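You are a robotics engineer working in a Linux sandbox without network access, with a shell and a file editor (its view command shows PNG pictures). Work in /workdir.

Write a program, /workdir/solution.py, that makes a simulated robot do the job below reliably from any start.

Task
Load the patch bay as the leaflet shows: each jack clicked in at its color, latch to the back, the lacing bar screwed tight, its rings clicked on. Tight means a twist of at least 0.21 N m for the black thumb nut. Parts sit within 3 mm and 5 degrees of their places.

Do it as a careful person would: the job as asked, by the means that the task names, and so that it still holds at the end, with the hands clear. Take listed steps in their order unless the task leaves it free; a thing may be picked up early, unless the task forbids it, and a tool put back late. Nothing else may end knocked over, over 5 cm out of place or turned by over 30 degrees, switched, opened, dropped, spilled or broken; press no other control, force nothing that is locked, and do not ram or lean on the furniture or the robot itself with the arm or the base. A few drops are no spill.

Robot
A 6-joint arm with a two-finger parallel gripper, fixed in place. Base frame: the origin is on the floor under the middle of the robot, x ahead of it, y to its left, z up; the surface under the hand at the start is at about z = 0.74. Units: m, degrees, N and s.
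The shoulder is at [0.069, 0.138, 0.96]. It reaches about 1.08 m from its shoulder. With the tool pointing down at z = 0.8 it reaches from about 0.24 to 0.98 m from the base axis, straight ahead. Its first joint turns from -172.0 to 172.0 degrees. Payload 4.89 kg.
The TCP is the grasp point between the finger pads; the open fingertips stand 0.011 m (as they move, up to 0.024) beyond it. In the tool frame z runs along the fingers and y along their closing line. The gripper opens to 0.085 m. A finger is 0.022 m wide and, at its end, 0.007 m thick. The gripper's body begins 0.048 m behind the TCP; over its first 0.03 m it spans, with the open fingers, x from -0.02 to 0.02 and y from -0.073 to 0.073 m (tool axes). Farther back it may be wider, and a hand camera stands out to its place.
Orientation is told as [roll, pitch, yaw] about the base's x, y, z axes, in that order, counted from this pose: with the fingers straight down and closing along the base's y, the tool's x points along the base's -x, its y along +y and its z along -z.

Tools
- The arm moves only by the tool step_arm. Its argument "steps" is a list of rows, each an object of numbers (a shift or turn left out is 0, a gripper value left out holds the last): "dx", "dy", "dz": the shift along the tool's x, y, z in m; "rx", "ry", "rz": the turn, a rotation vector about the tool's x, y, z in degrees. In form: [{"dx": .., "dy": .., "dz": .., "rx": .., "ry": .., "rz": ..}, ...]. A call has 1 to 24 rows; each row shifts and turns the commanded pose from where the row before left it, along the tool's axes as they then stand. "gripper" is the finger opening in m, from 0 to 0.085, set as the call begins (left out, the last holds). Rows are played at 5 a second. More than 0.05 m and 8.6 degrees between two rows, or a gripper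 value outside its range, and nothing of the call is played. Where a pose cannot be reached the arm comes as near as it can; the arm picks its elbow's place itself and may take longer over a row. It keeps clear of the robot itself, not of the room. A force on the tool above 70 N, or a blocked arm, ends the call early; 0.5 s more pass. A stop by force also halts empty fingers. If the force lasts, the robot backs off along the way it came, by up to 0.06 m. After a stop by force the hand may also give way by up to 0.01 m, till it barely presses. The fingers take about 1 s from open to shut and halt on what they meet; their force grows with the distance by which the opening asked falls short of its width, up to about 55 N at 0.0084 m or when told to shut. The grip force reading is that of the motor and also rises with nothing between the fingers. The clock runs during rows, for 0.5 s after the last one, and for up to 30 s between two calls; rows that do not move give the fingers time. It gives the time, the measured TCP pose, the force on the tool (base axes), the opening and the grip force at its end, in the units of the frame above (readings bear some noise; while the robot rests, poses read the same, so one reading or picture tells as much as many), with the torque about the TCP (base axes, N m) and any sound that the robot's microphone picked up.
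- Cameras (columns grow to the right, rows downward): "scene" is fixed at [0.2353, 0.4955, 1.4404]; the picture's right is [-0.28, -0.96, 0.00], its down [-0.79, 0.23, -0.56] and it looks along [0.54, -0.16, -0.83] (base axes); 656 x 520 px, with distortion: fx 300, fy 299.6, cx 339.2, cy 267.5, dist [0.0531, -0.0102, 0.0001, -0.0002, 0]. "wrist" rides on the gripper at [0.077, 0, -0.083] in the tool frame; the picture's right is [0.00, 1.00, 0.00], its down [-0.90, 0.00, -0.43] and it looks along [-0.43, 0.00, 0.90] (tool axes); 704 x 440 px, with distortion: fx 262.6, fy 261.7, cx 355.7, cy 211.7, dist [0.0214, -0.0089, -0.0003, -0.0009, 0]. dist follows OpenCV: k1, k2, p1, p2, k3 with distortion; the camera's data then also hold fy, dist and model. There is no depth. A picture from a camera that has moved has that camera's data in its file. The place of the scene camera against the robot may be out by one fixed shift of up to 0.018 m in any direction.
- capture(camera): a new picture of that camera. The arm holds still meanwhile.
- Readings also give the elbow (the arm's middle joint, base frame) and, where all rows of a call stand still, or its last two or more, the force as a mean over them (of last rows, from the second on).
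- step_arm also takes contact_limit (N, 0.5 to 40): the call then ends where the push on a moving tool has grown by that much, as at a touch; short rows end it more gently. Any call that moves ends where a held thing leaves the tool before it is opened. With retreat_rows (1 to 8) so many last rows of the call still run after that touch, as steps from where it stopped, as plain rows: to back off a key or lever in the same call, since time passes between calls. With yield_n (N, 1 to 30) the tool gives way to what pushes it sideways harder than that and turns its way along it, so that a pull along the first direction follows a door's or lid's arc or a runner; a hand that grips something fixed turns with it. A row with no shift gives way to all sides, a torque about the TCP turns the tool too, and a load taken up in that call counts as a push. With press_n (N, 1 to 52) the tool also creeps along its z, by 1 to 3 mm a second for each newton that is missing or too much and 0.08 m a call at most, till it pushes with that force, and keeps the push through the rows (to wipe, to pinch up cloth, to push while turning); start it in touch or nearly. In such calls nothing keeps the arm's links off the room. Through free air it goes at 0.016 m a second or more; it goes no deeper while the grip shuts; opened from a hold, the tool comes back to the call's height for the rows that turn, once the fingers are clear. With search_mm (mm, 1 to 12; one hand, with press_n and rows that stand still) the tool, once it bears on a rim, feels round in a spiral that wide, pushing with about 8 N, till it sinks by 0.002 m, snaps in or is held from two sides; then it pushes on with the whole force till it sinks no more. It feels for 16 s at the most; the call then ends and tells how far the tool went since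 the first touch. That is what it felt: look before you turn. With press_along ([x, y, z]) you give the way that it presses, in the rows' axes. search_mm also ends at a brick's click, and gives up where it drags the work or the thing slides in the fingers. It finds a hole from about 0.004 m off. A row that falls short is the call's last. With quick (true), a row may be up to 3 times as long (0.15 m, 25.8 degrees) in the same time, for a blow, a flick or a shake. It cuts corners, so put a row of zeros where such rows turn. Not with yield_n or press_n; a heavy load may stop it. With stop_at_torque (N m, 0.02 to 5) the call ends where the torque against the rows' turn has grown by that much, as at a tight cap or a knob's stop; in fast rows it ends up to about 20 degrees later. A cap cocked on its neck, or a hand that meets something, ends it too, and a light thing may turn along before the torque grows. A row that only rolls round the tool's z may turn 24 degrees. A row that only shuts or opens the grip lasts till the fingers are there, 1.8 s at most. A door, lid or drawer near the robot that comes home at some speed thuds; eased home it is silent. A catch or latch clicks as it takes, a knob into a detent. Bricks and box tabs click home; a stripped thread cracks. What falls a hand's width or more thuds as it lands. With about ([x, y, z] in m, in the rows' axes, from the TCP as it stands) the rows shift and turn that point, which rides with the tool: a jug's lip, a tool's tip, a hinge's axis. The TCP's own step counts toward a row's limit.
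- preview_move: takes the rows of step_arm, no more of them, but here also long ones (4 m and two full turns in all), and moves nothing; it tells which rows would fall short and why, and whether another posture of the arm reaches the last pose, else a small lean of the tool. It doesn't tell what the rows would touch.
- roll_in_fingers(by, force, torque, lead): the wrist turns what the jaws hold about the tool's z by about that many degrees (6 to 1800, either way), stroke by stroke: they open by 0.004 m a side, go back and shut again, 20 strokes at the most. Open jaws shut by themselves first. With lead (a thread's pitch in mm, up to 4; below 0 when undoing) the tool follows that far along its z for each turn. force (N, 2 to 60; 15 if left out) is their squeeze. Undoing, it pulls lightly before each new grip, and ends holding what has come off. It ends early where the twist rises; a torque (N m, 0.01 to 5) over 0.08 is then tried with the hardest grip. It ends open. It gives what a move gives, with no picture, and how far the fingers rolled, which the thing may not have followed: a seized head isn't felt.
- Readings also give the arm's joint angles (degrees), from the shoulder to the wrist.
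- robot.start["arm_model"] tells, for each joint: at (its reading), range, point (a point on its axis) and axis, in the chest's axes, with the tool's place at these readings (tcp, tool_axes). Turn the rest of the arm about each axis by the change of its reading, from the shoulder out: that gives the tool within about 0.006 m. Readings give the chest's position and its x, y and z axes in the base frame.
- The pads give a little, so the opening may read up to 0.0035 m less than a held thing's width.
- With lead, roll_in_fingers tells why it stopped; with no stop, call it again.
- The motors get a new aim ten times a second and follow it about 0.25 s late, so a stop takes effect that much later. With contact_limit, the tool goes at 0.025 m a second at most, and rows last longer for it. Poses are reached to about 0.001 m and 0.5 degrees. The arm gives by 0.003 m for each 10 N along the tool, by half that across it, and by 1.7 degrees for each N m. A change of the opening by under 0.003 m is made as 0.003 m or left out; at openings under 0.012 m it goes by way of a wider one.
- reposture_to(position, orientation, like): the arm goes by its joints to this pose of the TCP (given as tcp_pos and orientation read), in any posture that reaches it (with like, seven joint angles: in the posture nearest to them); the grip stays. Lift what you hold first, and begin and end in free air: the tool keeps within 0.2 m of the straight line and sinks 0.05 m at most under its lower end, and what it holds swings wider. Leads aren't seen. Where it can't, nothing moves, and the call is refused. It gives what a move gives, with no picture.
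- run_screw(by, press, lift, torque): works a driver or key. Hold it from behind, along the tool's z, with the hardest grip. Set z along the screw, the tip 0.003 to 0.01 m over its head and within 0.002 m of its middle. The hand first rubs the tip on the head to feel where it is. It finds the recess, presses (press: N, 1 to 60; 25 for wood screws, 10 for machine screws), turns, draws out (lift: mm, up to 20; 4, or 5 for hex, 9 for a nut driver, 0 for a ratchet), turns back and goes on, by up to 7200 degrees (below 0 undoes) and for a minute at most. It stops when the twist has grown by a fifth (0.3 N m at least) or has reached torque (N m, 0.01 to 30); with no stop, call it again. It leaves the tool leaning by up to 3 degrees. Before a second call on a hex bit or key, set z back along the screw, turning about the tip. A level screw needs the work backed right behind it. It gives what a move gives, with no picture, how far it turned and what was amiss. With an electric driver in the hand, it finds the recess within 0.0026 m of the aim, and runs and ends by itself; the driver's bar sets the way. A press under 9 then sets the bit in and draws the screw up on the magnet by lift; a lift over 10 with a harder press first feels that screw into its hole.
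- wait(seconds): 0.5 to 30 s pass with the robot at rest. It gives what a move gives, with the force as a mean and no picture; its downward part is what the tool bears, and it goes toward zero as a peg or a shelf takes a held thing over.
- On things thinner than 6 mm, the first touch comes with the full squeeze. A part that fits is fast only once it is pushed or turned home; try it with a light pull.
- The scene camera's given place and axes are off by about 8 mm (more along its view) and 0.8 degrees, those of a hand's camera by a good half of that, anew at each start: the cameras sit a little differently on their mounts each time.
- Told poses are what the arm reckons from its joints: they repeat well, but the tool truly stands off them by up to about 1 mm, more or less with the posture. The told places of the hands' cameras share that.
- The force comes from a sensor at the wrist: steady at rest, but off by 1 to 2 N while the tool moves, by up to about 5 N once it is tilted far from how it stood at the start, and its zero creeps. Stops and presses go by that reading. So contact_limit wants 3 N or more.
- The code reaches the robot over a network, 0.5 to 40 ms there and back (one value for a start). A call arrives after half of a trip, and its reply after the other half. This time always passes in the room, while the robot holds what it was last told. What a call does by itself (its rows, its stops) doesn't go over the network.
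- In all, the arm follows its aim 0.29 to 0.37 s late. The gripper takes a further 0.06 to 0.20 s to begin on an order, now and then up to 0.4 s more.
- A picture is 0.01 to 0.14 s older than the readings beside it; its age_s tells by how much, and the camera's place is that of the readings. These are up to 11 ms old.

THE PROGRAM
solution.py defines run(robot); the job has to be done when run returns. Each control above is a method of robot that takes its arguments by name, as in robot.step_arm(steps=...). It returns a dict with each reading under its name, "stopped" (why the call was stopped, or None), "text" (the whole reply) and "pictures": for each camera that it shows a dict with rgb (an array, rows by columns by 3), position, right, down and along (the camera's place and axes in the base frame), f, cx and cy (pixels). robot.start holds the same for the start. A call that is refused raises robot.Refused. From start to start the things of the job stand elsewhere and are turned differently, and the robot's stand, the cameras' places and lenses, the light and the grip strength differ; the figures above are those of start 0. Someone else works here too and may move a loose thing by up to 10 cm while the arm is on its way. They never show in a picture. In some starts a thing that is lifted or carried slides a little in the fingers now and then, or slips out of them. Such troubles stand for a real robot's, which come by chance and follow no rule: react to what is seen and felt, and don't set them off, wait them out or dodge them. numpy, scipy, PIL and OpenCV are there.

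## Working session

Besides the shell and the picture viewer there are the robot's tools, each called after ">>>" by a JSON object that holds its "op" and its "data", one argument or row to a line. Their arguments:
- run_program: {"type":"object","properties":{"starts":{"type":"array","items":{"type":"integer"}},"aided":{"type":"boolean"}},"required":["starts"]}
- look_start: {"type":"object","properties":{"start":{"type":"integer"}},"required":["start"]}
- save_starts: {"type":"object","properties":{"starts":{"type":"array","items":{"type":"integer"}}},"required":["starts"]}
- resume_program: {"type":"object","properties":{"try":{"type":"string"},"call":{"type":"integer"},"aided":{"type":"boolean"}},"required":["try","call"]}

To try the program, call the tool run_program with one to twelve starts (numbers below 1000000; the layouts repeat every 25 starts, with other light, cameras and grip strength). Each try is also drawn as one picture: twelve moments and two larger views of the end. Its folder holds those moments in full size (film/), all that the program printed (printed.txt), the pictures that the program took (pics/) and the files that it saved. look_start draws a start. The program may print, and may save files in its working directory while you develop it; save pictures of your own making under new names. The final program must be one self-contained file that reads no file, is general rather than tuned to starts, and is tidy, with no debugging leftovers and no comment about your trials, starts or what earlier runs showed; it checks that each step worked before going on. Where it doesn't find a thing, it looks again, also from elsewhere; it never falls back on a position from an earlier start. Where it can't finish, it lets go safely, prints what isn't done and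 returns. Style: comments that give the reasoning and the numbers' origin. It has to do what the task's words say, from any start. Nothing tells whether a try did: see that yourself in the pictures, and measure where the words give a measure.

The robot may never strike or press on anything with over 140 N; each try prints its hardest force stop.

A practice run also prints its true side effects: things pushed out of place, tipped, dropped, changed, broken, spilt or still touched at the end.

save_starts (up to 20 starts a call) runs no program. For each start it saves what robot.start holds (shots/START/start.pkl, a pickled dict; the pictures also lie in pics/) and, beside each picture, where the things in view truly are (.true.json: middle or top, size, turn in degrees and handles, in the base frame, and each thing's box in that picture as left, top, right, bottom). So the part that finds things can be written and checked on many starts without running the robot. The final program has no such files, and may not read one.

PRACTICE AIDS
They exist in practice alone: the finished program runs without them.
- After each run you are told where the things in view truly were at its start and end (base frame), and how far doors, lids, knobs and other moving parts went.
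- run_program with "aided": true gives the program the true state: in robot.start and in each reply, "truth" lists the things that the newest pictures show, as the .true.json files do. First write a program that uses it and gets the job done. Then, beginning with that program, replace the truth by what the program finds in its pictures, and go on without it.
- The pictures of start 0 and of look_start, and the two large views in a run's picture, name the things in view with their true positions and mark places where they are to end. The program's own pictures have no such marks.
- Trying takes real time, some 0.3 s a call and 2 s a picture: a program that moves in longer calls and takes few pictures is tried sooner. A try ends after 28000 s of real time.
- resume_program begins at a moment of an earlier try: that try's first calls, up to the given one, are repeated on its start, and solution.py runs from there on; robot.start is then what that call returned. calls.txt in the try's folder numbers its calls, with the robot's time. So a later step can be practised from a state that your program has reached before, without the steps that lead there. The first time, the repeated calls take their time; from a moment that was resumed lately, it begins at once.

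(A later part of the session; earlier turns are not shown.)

```bash
cd /workdir; cat src/p1_geometry.py src/p2_arm.py
```

```text
"""Loads the patch bay: twelve jacks, two spacers, the lacing bar, two thumb nuts, three rings.

Outline
  1. Find the panel with the wrist camera, and calibrate that camera on the panel's colour strip.
  2. Survey the table. Parts are told apart by colour and posed by fitting their outlines.
  3. Work through the leaflet's steps in their order. A part that lies on its side is taken with
     the hand tilted, stood up on a free spot and taken again from above. It is then lowered till
     it touches, felt into place, and checked by sound, depth and a picture.

Lengths are in mm, angles in degrees and forces in N. Sizes of parts, panel and hand were measured
in rectified wrist pictures and by touching with the fingertips; no place is assumed.
"""
import itertools
import math
from dataclasses import dataclass
from functools import lru_cache

import cv2
import numpy as np
from scipy.optimize import least_squares
from scipy.spatial.transform import Rotation


# ------------------------------------------------------------------------------------ geometry

X, Y, UP = np.eye(3)


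class Trouble(Exception):
    """A step did not work out; whoever catches this looks again and retries."""


class Missing(Exception):
    """A step cannot be done at all."""


def turn(axis, angle):
    return cv2.Rodrigues(np.radians(angle) * np.asarray(axis, float))[0]


def heading(angle):
    return np.array([math.cos(math.radians(angle)), math.sin(math.radians(angle)), 0.0])


def bearing(vector):
    return math.degrees(math.atan2(vector[1], vector[0]))


def wrap(angle):
    return (angle + 180) % 360 - 180


def ramp(value, zero, one):
    return np.clip((value - zero) / (one - zero), 0, 1)


def level_distance(a, b):
    return math.hypot(a[0] - b[0], a[1] - b[1])


class Frame:
    """A rigid placement. frame @ frame chains two; frame @ points maps points out of the frame."""

    def __init__(self, axes=np.eye(3), origin=(0, 0, 0)):
        self.axes, self.origin = np.array(axes, float), np.array(origin, float)

    def __matmul__(self, other):
        if isinstance(other, Frame):
            return Frame(self.axes @ other.axes, self @ other.origin)
        return np.asarray(other, float) @ self.axes.T + self.origin

    def inverse(self):
        return Frame(self.axes.T, -self.origin @ self.axes)

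    def moved(self, shift):
        return Frame(self.axes, self.origin + shift)

    def turned(self, axis, angle, about):
        rotation = turn(axis, angle)
        return Frame(rotation @ self.axes, rotation @ (self.origin - about) + about)

    @property
    def yaw(self):
        return bearing(self.axes[:, 1]) - 90


# A pose of the hand is (x, y, z, yaw, pitch, roll). The camera rides on the side opposite to the
# yaw's heading; a positive pitch lifts it, a negative one lowers it.

def pose_at(place, yaw, pitch=0, roll=0):
    return np.r_[place[:3], yaw, pitch, roll]


def tool_axes(yaw, pitch, roll=0):
    return turn(UP, yaw) @ turn(Y, pitch) @ turn(X, roll) @ np.diag([-1.0, 1.0, -1.0])


def tool_frame(pose):
    return Frame(tool_axes(*pose[3:]), pose[:3])


def shifted(pose, shift):
    return np.r_[pose[:3] + shift, pose[3:]]


def at_height(pose, height):
    return np.r_[pose[:2], height, pose[3:]]


def backed(pose, distance):
    """The pose drawn back along the fingers."""
    return shifted(pose, -distance * tool_frame(pose).axes[:, 2])


def between(poses, step, angle):
    """Poses along straight legs through the given ones, at most a step or an angle apart."""
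    dense = []
    for a, b in zip(poses, poses[1:]):
        legs = max(np.linalg.norm((b - a)[:3]) / step, np.linalg.norm((b - a)[3:]) / angle)
        dense.extend(np.linspace(a, b, max(1, math.ceil(legs - 1e-6)) + 1)[1:])
    return dense


def box(xs, ys, zs):
    """Corners of a box; a single number stands for that much to either side."""
    spans = [(-s, s) if np.isscalar(s) else s for s in (xs, ys, zs)]
    return np.array(list(itertools.product(*spans)), float)


def distances(solid, points):
    """How far points lie from a box that is given as (frame, corners); below 0 inside it."""
    frame, corners = solid
    local = frame.inverse() @ points
    beyond = np.maximum(corners[0] - local, local - corners[-1])
    return np.linalg.norm(np.maximum(beyond, 0), axis=-1) + np.minimum(beyond.max(-1), 0)


def drum(radius, zs):
    return np.array([radius * heading(a) + z * UP for a in range(0, 360, 18) for z in zs])


def tube(points, radius):
    """Convex lengths of a round wire that is bent through points of the x-z plane."""
    ball = radius * np.array([turn(Y, a) @ heading(b) for a in range(0, 180, 45)
                              for b in range(0, 360, 45)])
    ends = [ball + (x, 0, z) for x, z in points]
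    return [np.vstack(pair) for pair in zip(ends, ends[1:])]


# --------------------------------------------------------------------------------------- parts

@dataclass(eq=False)
class Shape:
    """A part as it stands when fitted: origin under its foot, z up, y to the panel's back."""
    pieces: list      # convex solids that make up its outline
    rests: list       # how it can lie on the table, as turns from upright; the usual ways first
    usual: int        # how many of those are usual, the others come from falls
    period: int       # turn about z after which it looks the same; 0 for round parts
    waist: float      # height along z at which it is taken when it lies
    tip: float        # height of the fingertips when it is held upright
    brass: tuple = ()     # which of the pieces are of brass

    def __post_init__(self):
        self.points = np.vstack(self.pieces)
        self.low, self.high = self.points.min(0), self.points.max(0)
        self.middle = (self.low + self.high) / 2
        self.corners = box(*zip(self.low, self.high))
        self.lattice = np.array(list(itertools.product(     # its box as points, to test for room
            *(np.linspace(a, b, 2 + int((b - a) / 10)) for a, b in zip(self.low, self.high)))))


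UPRIGHT, INVERTED = np.eye(3), turn(X, 180)
ON_SIDE = [turn(Y, 90), turn(Y, -90)]
ON_BACK = turn(X, 90)
ON_LATCH = turn(X, -83)     # rib and latch tip bear, which leaves the jack 7 degrees off level
ON_LOOP = turn(X, 111)      # a ring on its back can tip over by 21 degrees, till its loop bears
ON_RIM = turn(X, 47)        # a nut that leans on its hub and its rim

NOSE = [box(7.3, 8, (0, 8.5)), box(3.7, (8, 10.7), (1, 9)),
        np.vstack([box(3.7, (9.7, 10.7), (8, 8)), box(3.7, (11.7, 12.9), (18.5, 18.5))])]
TEETH = [box(xs, (y - 1.5, y + 1.5), (24, 32.5))
         for xs in ((-8.4, -5), (5, 8.4)) for y in np.arange(-2, 3) * 4.1]
BARREL = [drum(6, (25.5, 28)), drum(4.5, (28, 36.5)), drum(3.8, (36.4, 36.5))]
LOOP = [(-13, 18), (-13, 34), (-11, 39), (-6, 41.2), (6, 41.2), (11, 39), (13, 34), (13, 18)]

# With a jack seated, fingertips 10 mm over its foot would bear on the panel; 13 mm leaves room.
JACK = Shape(NOSE + [box(8.4, 9.8, (8.5, 24))] + TEETH,
             ON_SIDE + [UPRIGHT, ON_BACK, ON_LATCH, INVERTED], 3, 360, waist=14, tip=13)
COUPLER = Shape(NOSE + [box(8.4, 9.8, (8.5, 25.5))] + BARREL,
                ON_SIDE + [UPRIGHT, ON_BACK, ON_LATCH], 3, 360, waist=14, tip=13, brass=(4, 5))
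RING = Shape([box(17, (-12, -7.8), (0, 10)), box(17, (7.8, 12), (0, 10)), box(17, 11.8, (10, 17.5))]
             + tube(LOOP, 2.8), [ON_BACK, UPRIGHT, ON_LOOP, ON_SIDE[0]], 2, 180, waist=9.5, tip=10)
SPACER = Shape([drum(7.5, (0, 42))], [UPRIGHT, ON_BACK], 1, 0, waist=21, tip=20)
NUT = Shape([drum(13, (7, 18)), drum(6.5, (0, 7))], [UPRIGHT, INVERTED, ON_BACK], 1, 0,
            waist=8, tip=5, brass=(1,))
BAR = Shape([box(178, 7.5, (0, 11))], [UPRIGHT], 1, 180, waist=0, tip=2)

# name: shape, colour class, how many there are
KINDS = {
    "blue": (JACK, "blue", 4), "yellow": (JACK, "yellow", 2), "cream": (COUPLER, "pale", 2),
    "red": (JACK, "red", 2), "green": (JACK, "green", 2), "spacer": (SPACER, "pale", 2),
    "bar": (BAR, "pale", 1), "nut": (NUT, "dark", 2), "ring": (RING, "orange", 3),
}
JACK_ORDER = ("blue", "yellow", "cream", "red", "green")    # the leaflet's steps 2 to 6


@dataclass(eq=False)
class Part:
    name: str
    frame: Frame
    coarseness: float = math.inf    # of the view that it was found in
    placed: bool = False            # the hand has put it there, so its heading is known
    astray: bool = False            # it has fallen on or against the panel, and may lie anyhow

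    @property
    def shape(self):
        return KINDS[self.name][0]

    @property
    def middle(self):
        return self.frame @ self.shape.middle

    @property
    def points(self):
        return self.frame @ self.shape.points

    @property
    def solid(self):
        return self.frame, self.shape.corners

    @property
    def uprightness(self):
        """1 standing, 0 lying or leaning by over 25 degrees, -1 upside down."""
        return int(1.1 * self.frame.axes[2, 2])


def resting(shape, axes, place, floor):
    """The frame of a part with these axes whose middle is over a place and which bears on floor."""
    origin = np.r_[place[:2] - (axes @ shape.middle)[:2], floor - (shape.points @ axes[2]).min()]
    return Frame(axes, origin)


# The panel's frame: origin on the table under the middle of the colour strip, x from port 1 to
# port 12, y to the back.
PITCH = 24
CELLS = (np.arange(12) - 5.5) * PITCH
STRIP_TOP, STRIP_DEPTH = 11.9, 22
PORT_Y, PORT_RIM, JACK_SEAT = 33, 39, 31
PLATE_TOP = 32
STUDS, STUD_Y, STUD_TIP = (-168, 168), 50.1, 96
BAR_SEAT = PLATE_TOP + SPACER.high[2]
BAR_TOP = BAR_SEAT + BAR.high[2]
PIPS = (-100, 0, 100)
RING_SEAT = BAR_TOP - 9
BOARD = box(219, (-12, 88), (0, 12))
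PLATE = box(201, (13, 61), (12, 38))
STRIP = box(6 * PITCH, STRIP_DEPTH / 2, (STRIP_TOP, STRIP_TOP))
CELL = box(PITCH / 2, STRIP_DEPTH / 2, (STRIP_TOP, STRIP_TOP))
STUD_BOXES = [box((x - 3, x + 3), (STUD_Y - 3, STUD_Y + 3), (PLATE_TOP, STUD_TIP)) for x in STUDS]

# The leaflet is an A3 sheet on a folded stand. Its frame lies in the middle of the lower edge.
LEAFLET_HALF = 210
LEAFLET = (Frame(turn(X, -31)), box(LEAFLET_HALF + 5, (-3, 120), (0, 310)))


# ----------------------------------------------------------------------------------------- arm

PAD_HALF = 11     # half the width of a finger
PIVOT = 35        # a held part's foot is about this far beyond the TCP


def fingertip(opening):
    """How far the fingertips stand beyond the TCP; the linkage swings them out as they shut."""
    return float(np.interp(opening, (0, 20, 40, 60, 85), (23.1, 23.5, 21.8, 18.2, 10)))


@lru_cache(maxsize=None)
def hand_model(opening):
    """The hand as balls (x, y, z, radius) in the tool frame; the fingers as bare points."""
    tip, gap = fingertip(opening), opening / 2
    balls = []
    for side in (-1, 1):
        # Distance from the tip and thickness there: a finger thickens behind its pad.
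        for back, thick in ((0, 7), (4, 7), (8, 11), (14, 12), (20, 13), (26, 14), (32, 16)):
            balls += [(x, side * (gap + y), tip - back, 0) for x in np.linspace(-11, 11, 5)
                      for y in ((0, thick / 2, thick) if back == 0 else (0, thick))]
        knuckle, elbow = np.array([gap + 14, tip - 46]), np.array([51 + opening / 8, -52])
        for y, z in np.linspace(knuckle, elbow, 4):
            balls += [(x, side * y, z, 14) for x in (-7, 7)]
        balls += [(0, side * 45, -75, 22), (-42, side * 10, -98, 22), (-42, side * 10, -118, 22),
                  (78, side * 4, -85, 17), (86, side * 4, -102, 19)]    # link, plug box, camera
    balls += [(0, 0, -84, 38), (0, 0, -115, 42), (55, 0, -115, 22), (0, 0, -150, 48),
              (0, 0, -195, 50)]
    return np.array([(x, y, z, r and r + 3) for x, y, z, r in balls])   # 3 mm for the rough fit


class Arm:
    """Moves the hand through poses, and knows what the joints can reach."""

    def __init__(self, robot):
        self.robot, self.reply = robot, robot.start
        self.opening = 1000 * self.reply["width"]
        self.aim = self.measured      # rows count from the commanded pose, which is never told
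        self.adopt()
        self.camera = self.aim.inverse() @ (1000 * np.array(self.reply["pictures"]["wrist"]["position"]))
        model = self.reply["arm_model"]
        at = 1000 * np.array(model["point"])[[0, 1, 3, 4, 5, 6]]
        across = np.array(model["axis"][1])
        tcp = 1000 * np.array(model["tcp"])
        wrist = np.r_[tcp[:2], at[4, 2]]      # the model is given with the tool pointing down

        def span(a, b):
            return np.linalg.norm(np.cross(b - a, across))

        self.shoulder = at[0] + 1000 * np.array(self.reply["chest position"])
        self.sideways = (wrist - at[0]) @ across
        self.upper, self.fore = span(at[1], at[2]), span(at[2], at[3])
        self.wrist_link, self.hand_length = span(at[3], wrist), wrist[2] - tcp[2]
        # The elbow stays 8 degrees short of straight, and 20 short of its folded stop.
        self.longest, self.shortest = (np.linalg.norm(self.upper * X + self.fore * heading(bend))
                                       for bend in (8, 143))
        self.roll_limit = model["range"][6][1] - 4

    @property
    def measured(self):
        axes = Rotation.from_euler("xyz", self.reply["orientation"], degrees=True).as_matrix()
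        return Frame(axes @ tool_axes(0, 0), 1000 * np.array(self.reply["tcp_pos"]))

    @property
    def width(self):
        return 1000 * self.reply["width"]

    def azimuth(self, place):
        return bearing(place[:3] - self.shoulder)

    def radius(self, place):
        return level_distance(place, self.shoulder)

    def unwound(self, pose):
        """The same pose, with its yaw in the turn that the last joint can take."""
        centre = self.azimuth(pose) - 10
        return np.r_[pose[:3], centre + wrap(pose[3] - centre), pose[4:]]

    def around(self, radius, azimuth, height, *angles):
        return at_height(pose_at(self.shoulder + radius * heading(azimuth), *angles), height)

    def swing(self, a, b):
        """Poses from one to another along an arc round the shoulder, which the arm can follow."""
        ends = [np.r_[self.radius(pose), self.azimuth(pose), pose[2:]] for pose in (a, b)]
        return [self.around(*p) for p in np.linspace(*ends, 2 + int(abs(ends[0][1] - ends[1][1]) / 20))]

    def wrist(self, tool):
        """From the shoulder: the wrist's middle, its first joint and the forearm's end."""
        middle = tool.origin - self.hand_length * tool.axes[:, 2] - self.shoulder
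        skew = math.asin(self.sideways / max(math.hypot(*middle[:2]), self.sideways))
        across = heading(bearing(middle) - math.degrees(skew) + 90)
        inward = np.cross(across, tool.axes[:, 2])
        joint = middle + self.wrist_link * inward / np.linalg.norm(inward)
        return middle, joint, joint - self.sideways * across

    def lean(self, pose):
        """By how much the hand has to lean outwards for the arm to reach a pose."""
        excess = np.linalg.norm(self.wrist(tool_frame(pose))[2]) - self.longest
        return max(0, math.degrees(excess / (self.hand_length + PIVOT)))

    def frame(self, pose):
        """The tool's frame for a pose. At full stretch a lean of 1 degree gains 25 mm of height."""
        tool = tool_frame(pose)
        return tool.turned(heading(self.azimuth(pose) - 90), min(self.lean(pose), 3),
                           tool @ (PIVOT * UP))

    def links(self, pose):
        """Balls round wrist and forearm at a pose (elbow up), or None if it is out of reach."""
        tool = self.frame(pose)
        middle, joint, end = self.wrist(tool)
        span, swing, inward = np.linalg.norm(end), bearing(end), (joint - middle) @ tool.axes
        roll = swing - pose[3] + wrap(-bearing(inward) - swing + pose[3])
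        if not self.shortest < span < self.longest + 1 or abs(roll) > self.roll_limit:
            return None
        rise = math.asin(end[2] / span) + math.acos(
            (span ** 2 + self.upper ** 2 - self.fore ** 2) / (2 * span * self.upper))
        elbow = self.upper * (math.cos(rise) * heading(swing) + math.sin(rise) * UP)
        centres = np.vstack([middle, joint, (joint + end) / 2, np.linspace(end, elbow, 6)[:4]])
        return np.c_[centres + self.shoulder, np.full(len(centres), 65)]

    def call(self, rows, aim=None, **options):
        """Plays rows that end in an aim, and keeps that aim in step with the readings."""
        self.reply = self.robot.step_arm(steps=rows, **options)
        self.aim = aim or self.aim
        now = self.measured
        shift = now.origin - self.aim.origin
        twist = Rotation.from_matrix(now.axes @ self.aim.axes.T).as_rotvec(degrees=True)
        # The arm sticks within about 0.7 mm and 0.4 degrees of its aim: only more than that
        # shows that the controller has moved the aim.
        stopped = self.reply["stopped"] or "press_n" in options
        shift *= 1 if np.linalg.norm(shift) > 1.5 else (0.5, 0.5, 1) if stopped else 0.25
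        twist *= 1 if np.linalg.norm(twist) > 0.8 else 0.25
        self.aim = Frame(turn(twist, 1) @ self.aim.axes, self.aim.origin + shift)
        return self.reply

    def move(self, *poses, step=44, angle=7.5, settle=1, **options):
        """Goes straight through the poses. Tells whether a touch ended the move."""
        dense = between([self.pose, *poses], step, angle)
        dense += dense[-1:] * settle
        while dense:
            batch, dense, rows, aim = dense[:24], dense[24:], [], self.aim
            for frame in map(self.frame, batch):
                row, aim = aim.inverse() @ frame, frame
                values = np.r_[row.origin / 1000,
                               Rotation.from_matrix(row.axes).as_rotvec(degrees=True)]
                rows.append(dict(zip(("dx", "dy", "dz", "rx", "ry", "rz"), values.tolist())))
            stopped = self.call(rows, aim, **options)["stopped"]
            self.pose = batch[-1]
            if stopped or np.linalg.norm(self.measured.origin - self.pose[:3]) > 8:
                self.adopt()
                if stopped and ("force on the tool changed" in stopped or "torque grew" in stopped):
                    return True
                raise Trouble(f"the move ended early ({stopped or 'it fell short'})")
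        return False

    def adopt(self):
        """Takes the place where the hand has ended up as the pose to go on from."""
        joints = self.reply["joint angles"]
        rough = joints[0] - joints[6]       # tells which full turn the yaw is in
        roll, pitch, yaw = Rotation.from_matrix(self.aim.axes @ tool_axes(0, 0)).as_euler("xyz", True)
        self.pose = pose_at(self.aim.origin, rough + wrap(yaw - rough), pitch, roll)

    def feel(self, pose, force):
        """Goes slowly to a pose, and stops at a touch of that force."""
        return self.move(pose, step=5 if force > 4 else 2.5, contact_limit=force)

    def press(self, force, rows=3, **options):
        """Presses along the fingers where the hand stands. Tells whether a click was heard."""
        self.call([{}] * rows, press_n=force, **options)
        self.adopt()
        return any(word in str(self.reply.get("heard")) for word in ("snap", "click"))

    def roll(self, angle, lead=0, **options):
        """Turns clockwise about the fingers, sinking by a thread's lead. Tells whether it jammed."""
        count = math.ceil(abs(angle) / 20)
        end = self.aim @ Frame(turn(UP, angle), lead * angle / 360 * UP)
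        self.call([{"rz": angle / count, "dz": lead * angle / count / 360e3}] * count, end, **options)
        self.adopt()
        return "torque grew" in (self.reply["stopped"] or "")

    def grip(self, opening):
        self.call([{}], gripper=opening / 1000)
        self.opening = round(self.width)
        return self.width
```

```bash
cd /workdir; cat src/p3_view.py src/p4_find.py
```

```text
# ------------------------------------------------------------------------------------ pictures

# Colours are judged by log(R/G) and log(B/G) relative to the table's wood, which takes out the
# light, the camera's cast and the shadows. In that plane each plastic lies along a ray from the
# wood: the ray's direction and tolerance, and how far out a pixel is surely of that colour.
HUES = {"red": (15, 27, 0.32), "orange": (-47, 29, 0.32), "yellow": (-94, 17, 0.30),
        "green": (193, 40, 0.28), "blue": (120, 24, 0.58)}
GREY = heading(118)[:2]     # white, cream, metal and black lie on blue's ray, at 0.1 to 0.4


def log_colour(rgb, floor=1):
    logs = np.log(cv2.GaussianBlur(np.float32(rgb), (0, 0), 0.6) + floor)
    return logs[..., ::2] - logs[..., 1:2], logs.mean(2)


def wood_colour(views):
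    """The wood's chroma: the warmest of the large, even areas in the pictures."""
    chroma = np.vstack([log_colour(v.rgb)[0][v.clear & (v.rgb.min(2) > 40)] for v in views])
    counts, reds, blues = np.histogram2d(*chroma.T, bins=100, range=[(-1, 1), (-1, 1)])
    counts = cv2.blur(counts, (5, 5)) * 25 / len(chroma)
    peaks = np.argwhere((counts > 0.06) & (counts == cv2.dilate(counts, np.ones((7, 7)))))
    i, j = max(peaks, key=lambda peak: peak[0] - peak[1])
    return np.median(chroma[np.abs(chroma - (reds[i], blues[j])).max(1) < 0.07], axis=0)


def grown(mask, pixels):
    size = 2 * int(pixels) + 1
    return cv2.dilate(np.float32(mask), cv2.getStructuringElement(cv2.MORPH_ELLIPSE, (size, size)))


def peak(scores):
    """The best score of a map, and its place (column, row) to a fraction of a cell."""
    _, best, _, (col, row) = cv2.minMaxLoc(scores)
    place = np.array([col, row], float)
    for k, (line, i) in enumerate(((scores[row], col), (scores[:, col], row))):
        if 0 < i < len(line) - 1:
            place[k] += (line[i - 1] - line[i + 1]) / (2 * (line[i - 1] + line[i + 1]) - 4 * best - 1e-9)
    return best, place


class View:
    """One wrist picture, freed of the lens's distortion, with the camera's place."""

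    def __init__(self, picture, tool, opening, mount):
        self.lens = np.array([[picture["f"], 0, picture["cx"]],
                              [0, picture.get("fy", picture["f"]), picture["cy"]], [0, 0, 1]])
        self.size = picture["rgb"].shape[1::-1]
        maps = cv2.initUndistortRectifyMap(self.lens, np.array(picture.get("dist", [0.0] * 5)),
                                           None, self.lens, self.size, cv2.CV_32FC1)
        self.rgb = cv2.remap(picture["rgb"], *maps, cv2.INTER_CUBIC,
                             borderMode=cv2.BORDER_REPLICATE)
        self.told = Frame(np.transpose([picture[k] for k in ("right", "down", "along")]),
                          1000 * np.array(picture["position"]))
        self.tool, self.opening = tool, opening
        self.set_mount(mount)

    def set_mount(self, mount):
        """Applies the camera's offset from its told place, and marks what the hand hides."""
        self.camera = self.told @ mount
        tip, gap = fingertip(self.opening), self.opening / 2
        edge = [(PAD_HALF + 6, tip + 8), (PAD_HALF, tip), (-PAD_HALF, tip), (-PAD_HALF, tip - 30)]
        slot = self.project(self.tool @ ([(x, 1 - gap, z) for x, z in edge]
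                                         + [(x, gap - 1, z) for x, z in edge[::-1]]))
        self.rows = int(slot[[1, -2], 1].min()) - 5
        clear = np.zeros(self.size[::-1], np.uint8)
        clear[:self.rows] = 1       # the rows above the fingertips, and the slot between the fingers
        self.clear = cv2.fillPoly(clear, [np.int32(np.round(slot))], 1) > 0

    def project(self, points, camera=None):
        camera = camera or self.camera
        rays = (np.asarray(points, float) - camera.origin) @ camera.axes @ self.lens.T
        return rays[..., :2] / np.maximum(rays[..., 2:], 1)

    def on_plane(self, pixel, height):
        ray = self.camera.axes @ np.linalg.solve(self.lens, np.r_[pixel, 1])
        return self.camera.origin + ray * (height - self.camera.origin[2]) / min(ray[2], -1e-3)

    def pixel_size(self, point):
        return max((point - self.camera.origin) @ self.camera.axes[:, 2], 1) / self.lens[0, 0]

    def shows(self, points):
        """Whether all the points lie in the part of the picture that the hand leaves free."""
        pixels = np.int32(np.clip(self.project(points), -1, 1e4)).reshape(-1, 2)
        return bool((pixels > 2).all() and (pixels < np.array(self.size) - 2).all()
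                    and self.clear[pixels[:, 1], pixels[:, 0]].all())

    def coarseness(self, point):
        """How poorly the view tells a place on the table: far off and slanting is poor."""
        sight = self.camera.origin - point
        return (sight @ sight) / max(sight[2], 1) / self.lens[0, 0]

    def covered(self, solids, margin=2):
        """The pixels that these convex solids cover, with a margin of some pixels."""
        mask = np.zeros(self.size[::-1], np.uint8)
        for solid in solids:
            # What reaches behind the camera is cut off 20 mm in front of it.
            depths = (solid - self.camera.origin) @ self.camera.axes[:, 2] - 20
            front, back = np.flatnonzero(depths > 0), np.flatnonzero(depths <= 0)
            cuts = [solid[i] + (solid[j] - solid[i]) * depths[i] / (depths[i] - depths[j])
                    for i in front for j in back]
            if len(front):
                pixels = np.round(self.project(np.vstack([solid[front], *cuts])))
                cv2.fillConvexPoly(mask, cv2.convexHull(np.int32(pixels)), 1)
        return grown(mask, margin) > 0

    def flatten(self, image, frame, half, cell):
        """An image as it falls on a frame's x-y plane: columns along x and rows along y."""
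        xs, ys = (np.arange(-round(h / cell), round(h / cell) + 1) * cell for h in half)
        pixels = self.project(frame @ np.dstack([*np.meshgrid(xs, ys), np.zeros((len(ys), len(xs)))]))
        return cv2.remap(np.float32(image), np.float32(np.clip(pixels, -9, 9999)), None,
                         cv2.INTER_LINEAR)

    def sort_colours(self, wood):
        """Gives each pixel its share, 0 to 1, of each colour class."""
        balanced = self.rgb * np.float32(np.exp([-wood[0], 0, -wood[1]]))
        # The floor of 6 grey levels keeps the grain in dark places from passing for colour.
        chroma, light = log_colour(balanced, floor=6)
        near = self.clear & (np.abs(chroma).max(2) < 0.07)

        def local_wood(values):     # sheen and shade change slowly across the table
            small = [cv2.GaussianBlur(cv2.resize(np.float32(v), None, fx=1 / 8, fy=1 / 8,
                                                 interpolation=cv2.INTER_AREA), (0, 0), 4)
                     for v in (values * near, near)]
            overall = np.median(values[near]) if near.any() else np.median(values)
            return cv2.resize((small[0] + 0.01 * overall) / (small[1] + 0.01), self.size)

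        if near.sum() > 2000:
            chroma = chroma - np.dstack([local_wood(chroma[..., k]) for k in (0, 1)])
        light = light - local_wood(light)
        strength = np.linalg.norm(chroma, axis=2)
        hue = np.degrees(np.arctan2(chroma[..., 1], chroma[..., 0]))
        shares = {}
        for name, (direction, tolerance, sure) in HUES.items():
            own = strength * (np.abs(wrap(hue - direction)) < tolerance)
            core = grown(own * (own > sure), 2)
            # An edge pixel mixes plastic and wood, so its colour is set against its neighbours'.
            shares[name] = (core > 0) * np.minimum(own / (0.75 * np.clip(core, sure, 0.9)), 1)
        plain = grown(sum(shares.values()) > 0.5, 1) == 0
        # A nut's sheen reaches 0.47 below the wood's log brightness, a spacer's shade 0.3.
        grey, darkness = chroma @ GREY * plain, ramp(-light, 0.28, 0.48)
        shares["pale"] = ramp(grey / np.clip(grown(grey, 2), 0.16, 0.35), 0.2, 0.8) * (1 - darkness)
        shares["dark"] = np.maximum(ramp(grey, 0.035, 0.13) * darkness,
                                    ramp(-light, 0.65, 1.05) * plain)
        shares["wood"] = np.clip(1 - sum(shares.values()), 0, 1)
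        shares["white"] = shares["pale"] * ramp(light, -0.2, -0.05)     # unlike the plate's sheen
        shares["brass"] = shares["yellow"] + shares["orange"]
        self.shares = {name: np.float16(share) for name, share in shares.items()}

    def share(self, *names):
        """These classes' share of each pixel that the hand leaves free."""
        return sum(np.float32(self.shares[name]) for name in names) * self.clear


# ---------------------------------------------------------------------- finding the fixed things

def best_layout(view, plane, zones, reach, angles, cell):
    """Slides and turns a layout over a plane; gives its best score and its frame there.

    A zone is (map, weight, x, y, length, depth): the map's mean over that rectangle counts with
    that weight.
    """
    extent = max(math.hypot(abs(x) + dx / 2, abs(y) + dy / 2) for _, _, x, y, dx, dy in zones)
    maps = {id(z[0]): z[0] for z in zones}
    maps = {k: view.flatten(m, plane, (reach + extent,) * 2, cell) for k, m in maps.items()}
    size, inner = next(iter(maps.values())).shape, round(reach / cell)
    middle, results = size[0] // 2, []
    for angle in angles:
        warp = cv2.getRotationMatrix2D((middle, middle), angle, 1)
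        turned = {k: cv2.warpAffine(m, warp, size) for k, m in maps.items()}
        total = 0
        for image, weight, x, y, length, depth in zones:
            mean = cv2.blur(turned[id(image)], (int(length / cell) | 1, int(depth / cell) | 1))
            total = total + weight * cv2.getRectSubPix(mean, (2 * inner + 1,) * 2,
                                                       (middle + x / cell, middle + y / cell))
        score, place = peak(total)
        axes = turn(UP, angle)
        results.append((score, plane @ Frame(axes, axes @ np.r_[(place - inner) * cell, 0])))
    return max(results, key=lambda result: result[0])


def strip_colours(view, panel):
    """The kind of jack that each cell asks for; None unless those are the jacks that there are."""
    names = []
    for x in CELLS:
        plane = panel @ Frame(origin=(x, 0, STRIP_TOP))
        names.append(max(JACK_ORDER, key=lambda name: view.flatten(
            view.shares[KINDS[name][1]], plane, (8, 7), 1).mean()))
    return names if all(names.count(name) == KINDS[name][2] for name in JACK_ORDER) else None


def spot_panel(view, floor):
    """The panel's rough frame, by its look: a coloured strip with a dark plate behind it."""
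    colour = view.share("blue", "yellow", "red", "green")
    dark, wood = view.share("dark"), view.share("wood")
    zones = [(colour, 1, 0, 0, 288, 18), (wood, 0.6, 0, -24, 288, 14), (dark, 0.5, 0, 37, 280, 24),
             (wood, 0.4, -160, 0, 24, 14), (wood, 0.4, 160, 0, 24, 14)]
    plane = Frame(origin=view.on_plane((view.size[0] / 2, view.rows / 2), floor + STRIP_TOP))
    _, frame = best_layout(view, plane, zones, 330, range(0, 360, 5), 5)
    _, frame = best_layout(view, frame, zones, 30, np.arange(-5, 5.5), 2)
    panel = frame.moved(-STRIP_TOP * UP)
    return panel if view.shows(panel @ STRIP) and strip_colours(view, panel) else None


FINE = 0.3      # mm per pixel of the flattened strip; a cell's pitch is a whole number of these


def strip_picture(view, panel):
    return view.flatten(view.rgb, panel @ Frame(origin=(0, 0, STRIP_TOP)), (165, 24), FINE)


def strip_marks(view, panel, sample, reach):
    """Where the sample's cells show in a view, as rows of (x on the strip, column, row)."""
    flat, marks, slack = strip_picture(view, panel), [], round(reach / FINE)
    for x in CELLS:
        # The patch spans the cell with its number, and a little of the neighbours' colours.
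        middle, size = np.array(flat.shape[1::-1]) // 2 + (round(x / FINE), 0), np.array([89, 65])
        patch = cv2.getRectSubPix(sample, size.tolist(), middle.tolist())
        around = cv2.getRectSubPix(flat, (size + 2 * slack).tolist(), middle.tolist())
        score, place = peak(cv2.matchTemplate(around, patch, cv2.TM_CCOEFF_NORMED))
        plane = panel @ Frame(origin=np.r_[(place - slack) * FINE + (x, 0), STRIP_TOP])
        if score > 0.8 and np.abs(place - slack).max() < slack and view.shows(plane @ box(13, 10, 0)):
            marks.append((x, *view.project(plane.origin)))
    return np.reshape(marks, (-1, 3))


def strip_offset(sample):
    """The strip's frame within the sample, by the dark borders round its cells."""
    smooth, steps = cv2.GaussianBlur(sample, (0, 0), 1.5), np.arange(-15, 16)
    # A border has two edges about 2 mm apart; the second blur melts them into one.
    dy, dx = (cv2.GaussianBlur(np.linalg.norm(slope, axis=2), (0, 0), 1.2 / FINE)
              for slope in np.gradient(smooth, axis=(0, 1)))
    row, column = np.array(dx.shape) // 2
    side, end, half = (round(length / FINE) for length in (PITCH, STRIP_DEPTH / 2, 6 * PITCH))
    along = sum(dx[row - 25:row + 26, column + k * side + steps].sum(0) for k in range(-6, 7))
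    shifts = []
    for first in (column - half, column):
        across = sum(dy[row + k * end + steps, first:first + half].sum(1) for k in (-1, 1))
        shifts.append((peak(np.add.outer(across, along))[1] - 15) * FINE)
    skew = bearing(shifts[1] - shifts[0] + (6 * PITCH, 0))
    return Frame(turn(UP, skew), np.r_[np.mean(shifts, axis=0), 0])


def calibrate(views, panel):
    """Fits the camera's mount and the panel's frame to views of the strip from several sides.

    The camera sits some 5 mm and 0.5 degrees off its told place, while the parts need 1 mm.
    """
    def frames(values):
        return (Frame(turn(values[:3], 1), values[3:6]),
                Frame(turn(UP, panel.yaw + values[6]), panel.origin + values[7:10]))

    def misses(values):
        mount, frame = frames(values)
        # The sample's scale is free, since it is only as true as the height it was made for.
        points = [frame @ (np.outer(m[:, 0] * (1 + values[10] / 150), X) + STRIP_TOP * UP) for m in marks]
        return np.concatenate([(view.project(p, view.told @ mount) - m[:, 1:]).ravel()
                               for view, p, m in zip(views, points, marks)])

    def sample(shown):
        whole = [strip_picture(view, panel) for view in shown if view.shows(panel @ STRIP)]
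        if not whole:
            raise Trouble("no view shows the whole colour strip")
        return np.median(whole, axis=0)

    # At first only the first view can serve as the sample, as the others don't yet agree with it.
    for shown, reach in ((views[:1], 11), (views, 6), (views, 3), (views, 3)):
        panel = panel @ strip_offset(sample(shown))
        cells = sample(shown)
        marks = [strip_marks(view, panel, cells, reach) for view in views]
        if sum(len(m) >= 6 for m in marks) < 5:
            raise Trouble("too few views show the colour strip")
        fit = least_squares(misses, np.zeros(11), loss="soft_l1", f_scale=0.4)
        mount, panel = frames(fit.x)
        for view in views:
            view.set_mount(mount)
    if np.median(np.abs(fit.fun)) > 0.3:        # a sound fit misses by 0.1 pixels
        raise Trouble("the views of the colour strip do not agree")
    return mount, panel @ strip_offset(sample(views))


def table_edge(views, panel):
    """The table's outline: the hull of the patch of wood on which the panel stands."""
    cell, half = 10, 1100
    wood, seen = np.zeros((2, 2 * half // cell + 1, 2 * half // cell + 1))
    for view in views:
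        # Slanting rays count for less: along them, the gap to the next table is hidden.
        offsets = np.mgrid[-half:half + 1:cell, -half:half + 1:cell][::-1].transpose(1, 2, 0)
        eye = panel.inverse() @ view.camera.origin
        steep = ramp(np.linalg.norm(offsets - eye[:2], axis=2) / eye[2], 1.7, 0.5)
        wood += steep * view.flatten(view.share("wood"), panel, (half, half), cell)
        seen += steep * view.flatten(view.clear, panel, (half, half), cell)
    solid = cv2.morphologyEx(np.uint8(wood > 0.6 * seen + 0.01), cv2.MORPH_OPEN, np.ones((5, 5)))
    _, labels = cv2.connectedComponents(solid)
    near = labels[half // cell - 30:half // cell + 30, half // cell - 30:half // cell + 30]
    if not near.any():
        raise Trouble("no table shows round the panel")
    cells = np.argwhere(labels == np.bincount(near[near > 0]).argmax())[:, ::-1] * cell - half
    return cv2.convexHull(np.float32((panel @ np.c_[cells, np.zeros(len(cells))])[:, :2]))


def spot_leaflet(view, panel):
    """The leaflet's frame and a score, by the corners and the lower edge of its white sheet."""
    pale, wood = view.share("pale"), view.share("wood")
    zones = [(pale, 1, 0, 9, 400, 10), (wood, 1, 0, -9, 400, 10)]
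    for side in (-1, 1):
        zones += [(pale, 0.25, side * (LEAFLET_HALF - 14), 10, 16, 12),
                  (wood, 0.25, side * (LEAFLET_HALF + 18), 6, 16, 12)]
    return best_layout(view, panel @ Frame(origin=(0, 240, 0)), zones, 260, range(-30, 31, 2), 4)


def spot_bar(view, bar, reach, angles, cluttered=False):
    """The bar's frame near a given one, and a score, by its top: a pale band with wood round it."""
    band, ground = view.share("pale"), view.share("wood")
    if cluttered:       # the plate can shine palely too, but is never white
        band, ground = view.share("white"), view.clear - view.share("white")
    zones = [(band, 1, 0, 0, 350, 10)]
    for side in (-1, 1):
        zones += [(ground, 0.3, 0, side * 12, 350, 8), (ground, 0.2, side * 187, 0, 10, 10)]
    top = Frame(origin=BAR.high[2] * UP)
    score, frame = best_layout(view, bar @ top, zones, reach, angles, 3 if reach > 30 else 1.5)
    return score, frame @ top.inverse()


def locate_bar(views, bar, floor):
    """The bar's frame and a score from views to both sides of it, which tell its ends' heights."""
    for reach, angles in ((100, range(-30, 31, 2)), (30, range(-3, 4)), (15, (-0.5, 0, 0.5))):
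        scores, frames = zip(*(spot_bar(view, bar, reach, angles, True) for view in views))
        ends = []
        for top in ((x, 0, BAR.high[2]) for x in (-130, 130)):
            rays = sights(views, [view.project(f @ top) for view, f in zip(views, frames)], floor)
            ends.append(rays[np.abs((rays[:, 0] - rays[:, 1]) @ bar.axes[:, 1]).argmin()].mean(0))
        slope = math.degrees(math.atan2(ends[1][2] - ends[0][2], level_distance(*ends)))
        axes = turn(UP, bearing(ends[1] - ends[0])) @ turn(Y, -slope)
        bar = Frame(axes, np.mean(ends, axis=0) - BAR.high[2] * axes[:, 2])
    return min(scores), bar


def sights(views, pixels, floor):
    """Where the rays through a pixel of each view pass each height at which a part can lie."""
    return np.array([[view.on_plane(pixel, floor + z) for view, pixel in zip(views, pixels)]
                     for z in range(4, 125)])


def dark_dots(view, frame, xs, height, radius):
    """The middles of those dark dots on a part's top that show within 6 mm of their places."""
    cell, reach, dots = 0.25, 6, []
    rim, inner = round((radius + 2.2) / cell), round(reach / cell)
    spans = np.hypot(*np.mgrid[-rim:rim + 1, -rim:rim + 1]) * cell
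    dot = np.float32(ramp(spans, radius - 1, radius + 1))
    for x in xs:
        plane = frame @ Frame(origin=(x, 0, height))
        # Brass, which lines a nut's hole, is dark in the blue channel too.
        flat = view.flatten(view.rgb[..., 2], plane, ((rim + inner) * cell,) * 2, cell)
        score, place = peak(cv2.matchTemplate(flat, dot, cv2.TM_CCOEFF_NORMED))
        if score > 0.6 and view.shows(plane @ box(radius + reach, radius + reach, 0)):
            dots.append(plane @ np.r_[(place - inner) * cell, 0])
    return dots


def nut_frame(outline, nut, floor):
    """Tells a standing nut from a leaning one. They look alike, but for the place of the hole."""
    frame = outline.refine(resting(NUT, UPRIGHT, nut.middle, floor))
    for hole in dark_dots(outline.view, frame, (0,), NUT.high[2], 2.7):
        if level_distance(hole, frame.origin) > 1.7:     # it is 4 mm off the middle when leaning
            axes = turn(UP, bearing(hole - frame.origin) + 90) @ ON_RIM
            return outline.refine(resting(NUT, axes, frame.origin, floor), spins=())
    return frame


def pip_side(view, bar):
    """Which way along y the black pips stick out from a bar that lies on its side, by its sign."""
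    contrast = 0
    for x, side in itertools.product(PIPS, (-1, 1)):
        plane = bar @ Frame(origin=(x, 8 * side, BAR.high[1]))
        line = view.flatten(log_colour(view.rgb)[1], plane, (12, 4), 1).mean(0)
        contrast += side * (np.median(line) - line.min())
    return contrast


# ---------------------------------------------------------------------- finding the loose parts

class Outline:
    """Compares a part's outline with the colours of a picture, in a window round a point."""

    def __init__(self, view, name, point, usable, doubt=0.15):
        self.view, (self.shape, colour, _) = view, KINDS[name]
        self.grain = view.pixel_size(point)
        self.radius = np.linalg.norm(self.shape.high - self.shape.low) / 2
        corners = view.project(point + box(*[0.8 * self.radius + 6] * 3))
        self.corner = np.clip(corners.min(0), 0, np.array(view.size) - 8).astype(int)
        far = np.clip(corners.max(0), self.corner + 8, view.size).astype(int)
        window = np.s_[self.corner[1]:far[1], self.corner[0]:far[0]]
        own, brass = view.shares[colour][window], view.shares["brass"][window]
        layers = [np.minimum(own + brass, 1), brass] if self.shape.brass else [own]
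        self.share = np.float32(np.dstack(layers))
        self.wood = np.float32(view.shares["wood"][window][..., None])
        # Only its own colours speak for the part and only wood against it. Anything else may be
        # its dark mouth, a shaded face or a thing in front of it, and counts little.
        known = np.minimum(self.share[..., :1] + self.wood, 1)
        self.share /= doubt + (1 - doubt) * known
        self.weight = np.float32((doubt + (1 - doubt) * known) * usable[window][..., None])
        self.splits = np.cumsum([len(piece) for piece in self.shape.pieces])[:-1]

    def draw(self, frame, fine=4):
        """The part as it would show, drawn oversize and then shrunk for smooth edges."""
        shape, (rows, columns, layers) = self.shape, self.share.shape
        pixels = (self.view.project(frame @ shape.points) - self.corner + 0.5) * fine - 0.5
        pieces = np.split(np.int32(np.clip(pixels * 16, -1e6, 1e6)), self.splits)
        paints = [(255, 255 * (k in shape.brass)) for k in range(len(pieces))]
        # Brass sits on one end of a part, and is drawn last when that end faces the camera.
        facing = (frame.inverse() @ self.view.camera.origin - shape.middle)[2] \
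            * (shape.pieces[-1].mean(0) - shape.middle)[2] > 0
        image = np.zeros((rows * fine, columns * fine, layers), np.uint8)
        for piece, paint in list(zip(pieces, paints))[::1 if facing else -1]:
            cv2.fillConvexPoly(image, cv2.convexHull(piece), paint, shift=4)
        image = cv2.resize(image, (columns, rows), interpolation=cv2.INTER_AREA)
        return cv2.GaussianBlur(np.float32(image) / 255, (0, 0), 0.7).reshape(self.share.shape)

    def misses(self, frame):
        return (np.sqrt(self.weight) * (self.draw(frame) - self.share)).ravel()

    def cost(self, frame):
        """The area, in square mm, by which outline and colour disagree."""
        return float((self.misses(frame) ** 2).sum()) * self.grain ** 2

    def match(self, frame):
        """Overlap over union in and closely round the outline; 0 if most of it is hidden."""
        drawn = self.draw(frame)
        weight = self.weight * grown(drawn[..., 0] > 0.5, 1 + 3 / self.grain)[..., None]
        if (self.weight * drawn).sum() < 0.45 * drawn.sum() + 1:
            return 0.0
        weight = weight * (1, 0.5)[:drawn.shape[2]]     # bright brass can look just like wood
        return float((weight * np.minimum(drawn, self.share)).sum()
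                     / (weight * np.maximum(drawn, self.share)).sum())

    def bare(self, frame):
        """Whether plain table shows over most of the outline, so that the part is not there."""
        drawn = self.draw(frame)[..., :1]
        return (drawn * self.weight * self.wood).sum() > 0.55 * drawn.sum() + 1

    def surrounded(self, frame):
        """The share of wood in a band round the outline."""
        drawn = self.draw(frame)[..., 0] > 0.5
        band = grown(drawn, 2 + 6 / self.grain) > grown(drawn, 1 + 2 / self.grain)
        return float(self.wood[band].sum() / max(band.sum(), 1))

    def refine(self, frame, slides=(X, Y), spins=(UP,), others=()):
        """Gauss-Newton over these shifts and turns, with the outlines in other views if given."""
        def misses(start, units):
            trial = nudged(start, units)
            return np.concatenate([outline.misses(trial) for outline in (self, *others)])

        def nudged(start, units):       # a unit of each is about half a pixel
            for axis, amount in zip(spins, units[len(slides):]):
                start = start.turned(axis, amount * 45 * self.grain / self.radius,
                                     start @ self.shape.middle)
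            return start.moved(0.5 * self.grain * units[:len(slides)] @ np.array(slides))

        # Turning a round part about its own axis changes nothing.
        spins = [axis for axis in spins if self.shape.period or abs(axis @ frame.axes[:, 2]) < 0.9]
        count = len(slides) + len(spins)
        for _ in range(10):
            slopes = np.array([misses(frame, u / 2) - misses(frame, -u / 2) for u in np.eye(count)])
            units = np.linalg.solve(slopes @ slopes.T + 0.3 * np.eye(count),
                                    -slopes @ misses(frame, np.zeros(count)))
            frame = nudged(frame, np.clip(units, -4, 4))
            if np.abs(units).max() < 0.15:
                break
        return frame

    def search(self, point, floor):
        """Tries every way of lying and every heading near a point, and gives the best frame."""
        shape, view, slack = self.shape, self.view, round(9 / self.grain)
        gain = cv2.copyMakeBorder(self.weight * (2 * self.share - 1), *[slack] * 4, cv2.BORDER_CONSTANT)
        pixel, found = view.project(point), []
        for index, rest in enumerate(shape.rests):
            tries = []
            for angle in range(0, (shape.period or 1) if abs(rest[2, 2]) > 0.5 else 360, 12):
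                frame = resting(shape, turn(UP, angle) @ rest, point, floor)
                middle = frame @ shape.middle
                drawn = self.draw(frame.moved(view.on_plane(pixel, middle[2]) - middle), 2)
                score, place = peak(cv2.matchTemplate(gain, drawn, cv2.TM_CCORR))
                tries.append((score, angle, frame.moved(view.on_plane(pixel + place - slack, middle[2]) - middle)))
            tries.sort(key=lambda t: -t[0])
            # An outline also fits fairly well end for end, so the best other heading is kept too.
            rival = [t for t in tries if abs(wrap(t[1] - tries[0][1])) > 50][:1]
            # The ways of lying that come only from a fall have to fit better, the more so from afar.
            extra = 12 * self.grain ** 3 * (index >= shape.usual)
            found += [(extra - score * self.grain ** 2, extra, frame) for score, _, frame in tries[:1] + rival]
        fits = [(extra, self.refine(frame)) for _, extra, frame in sorted(found, key=lambda f: f[0])[:4]]
        return min(fits, key=lambda fit: fit[0] + self.cost(fit[1]))[1]
```

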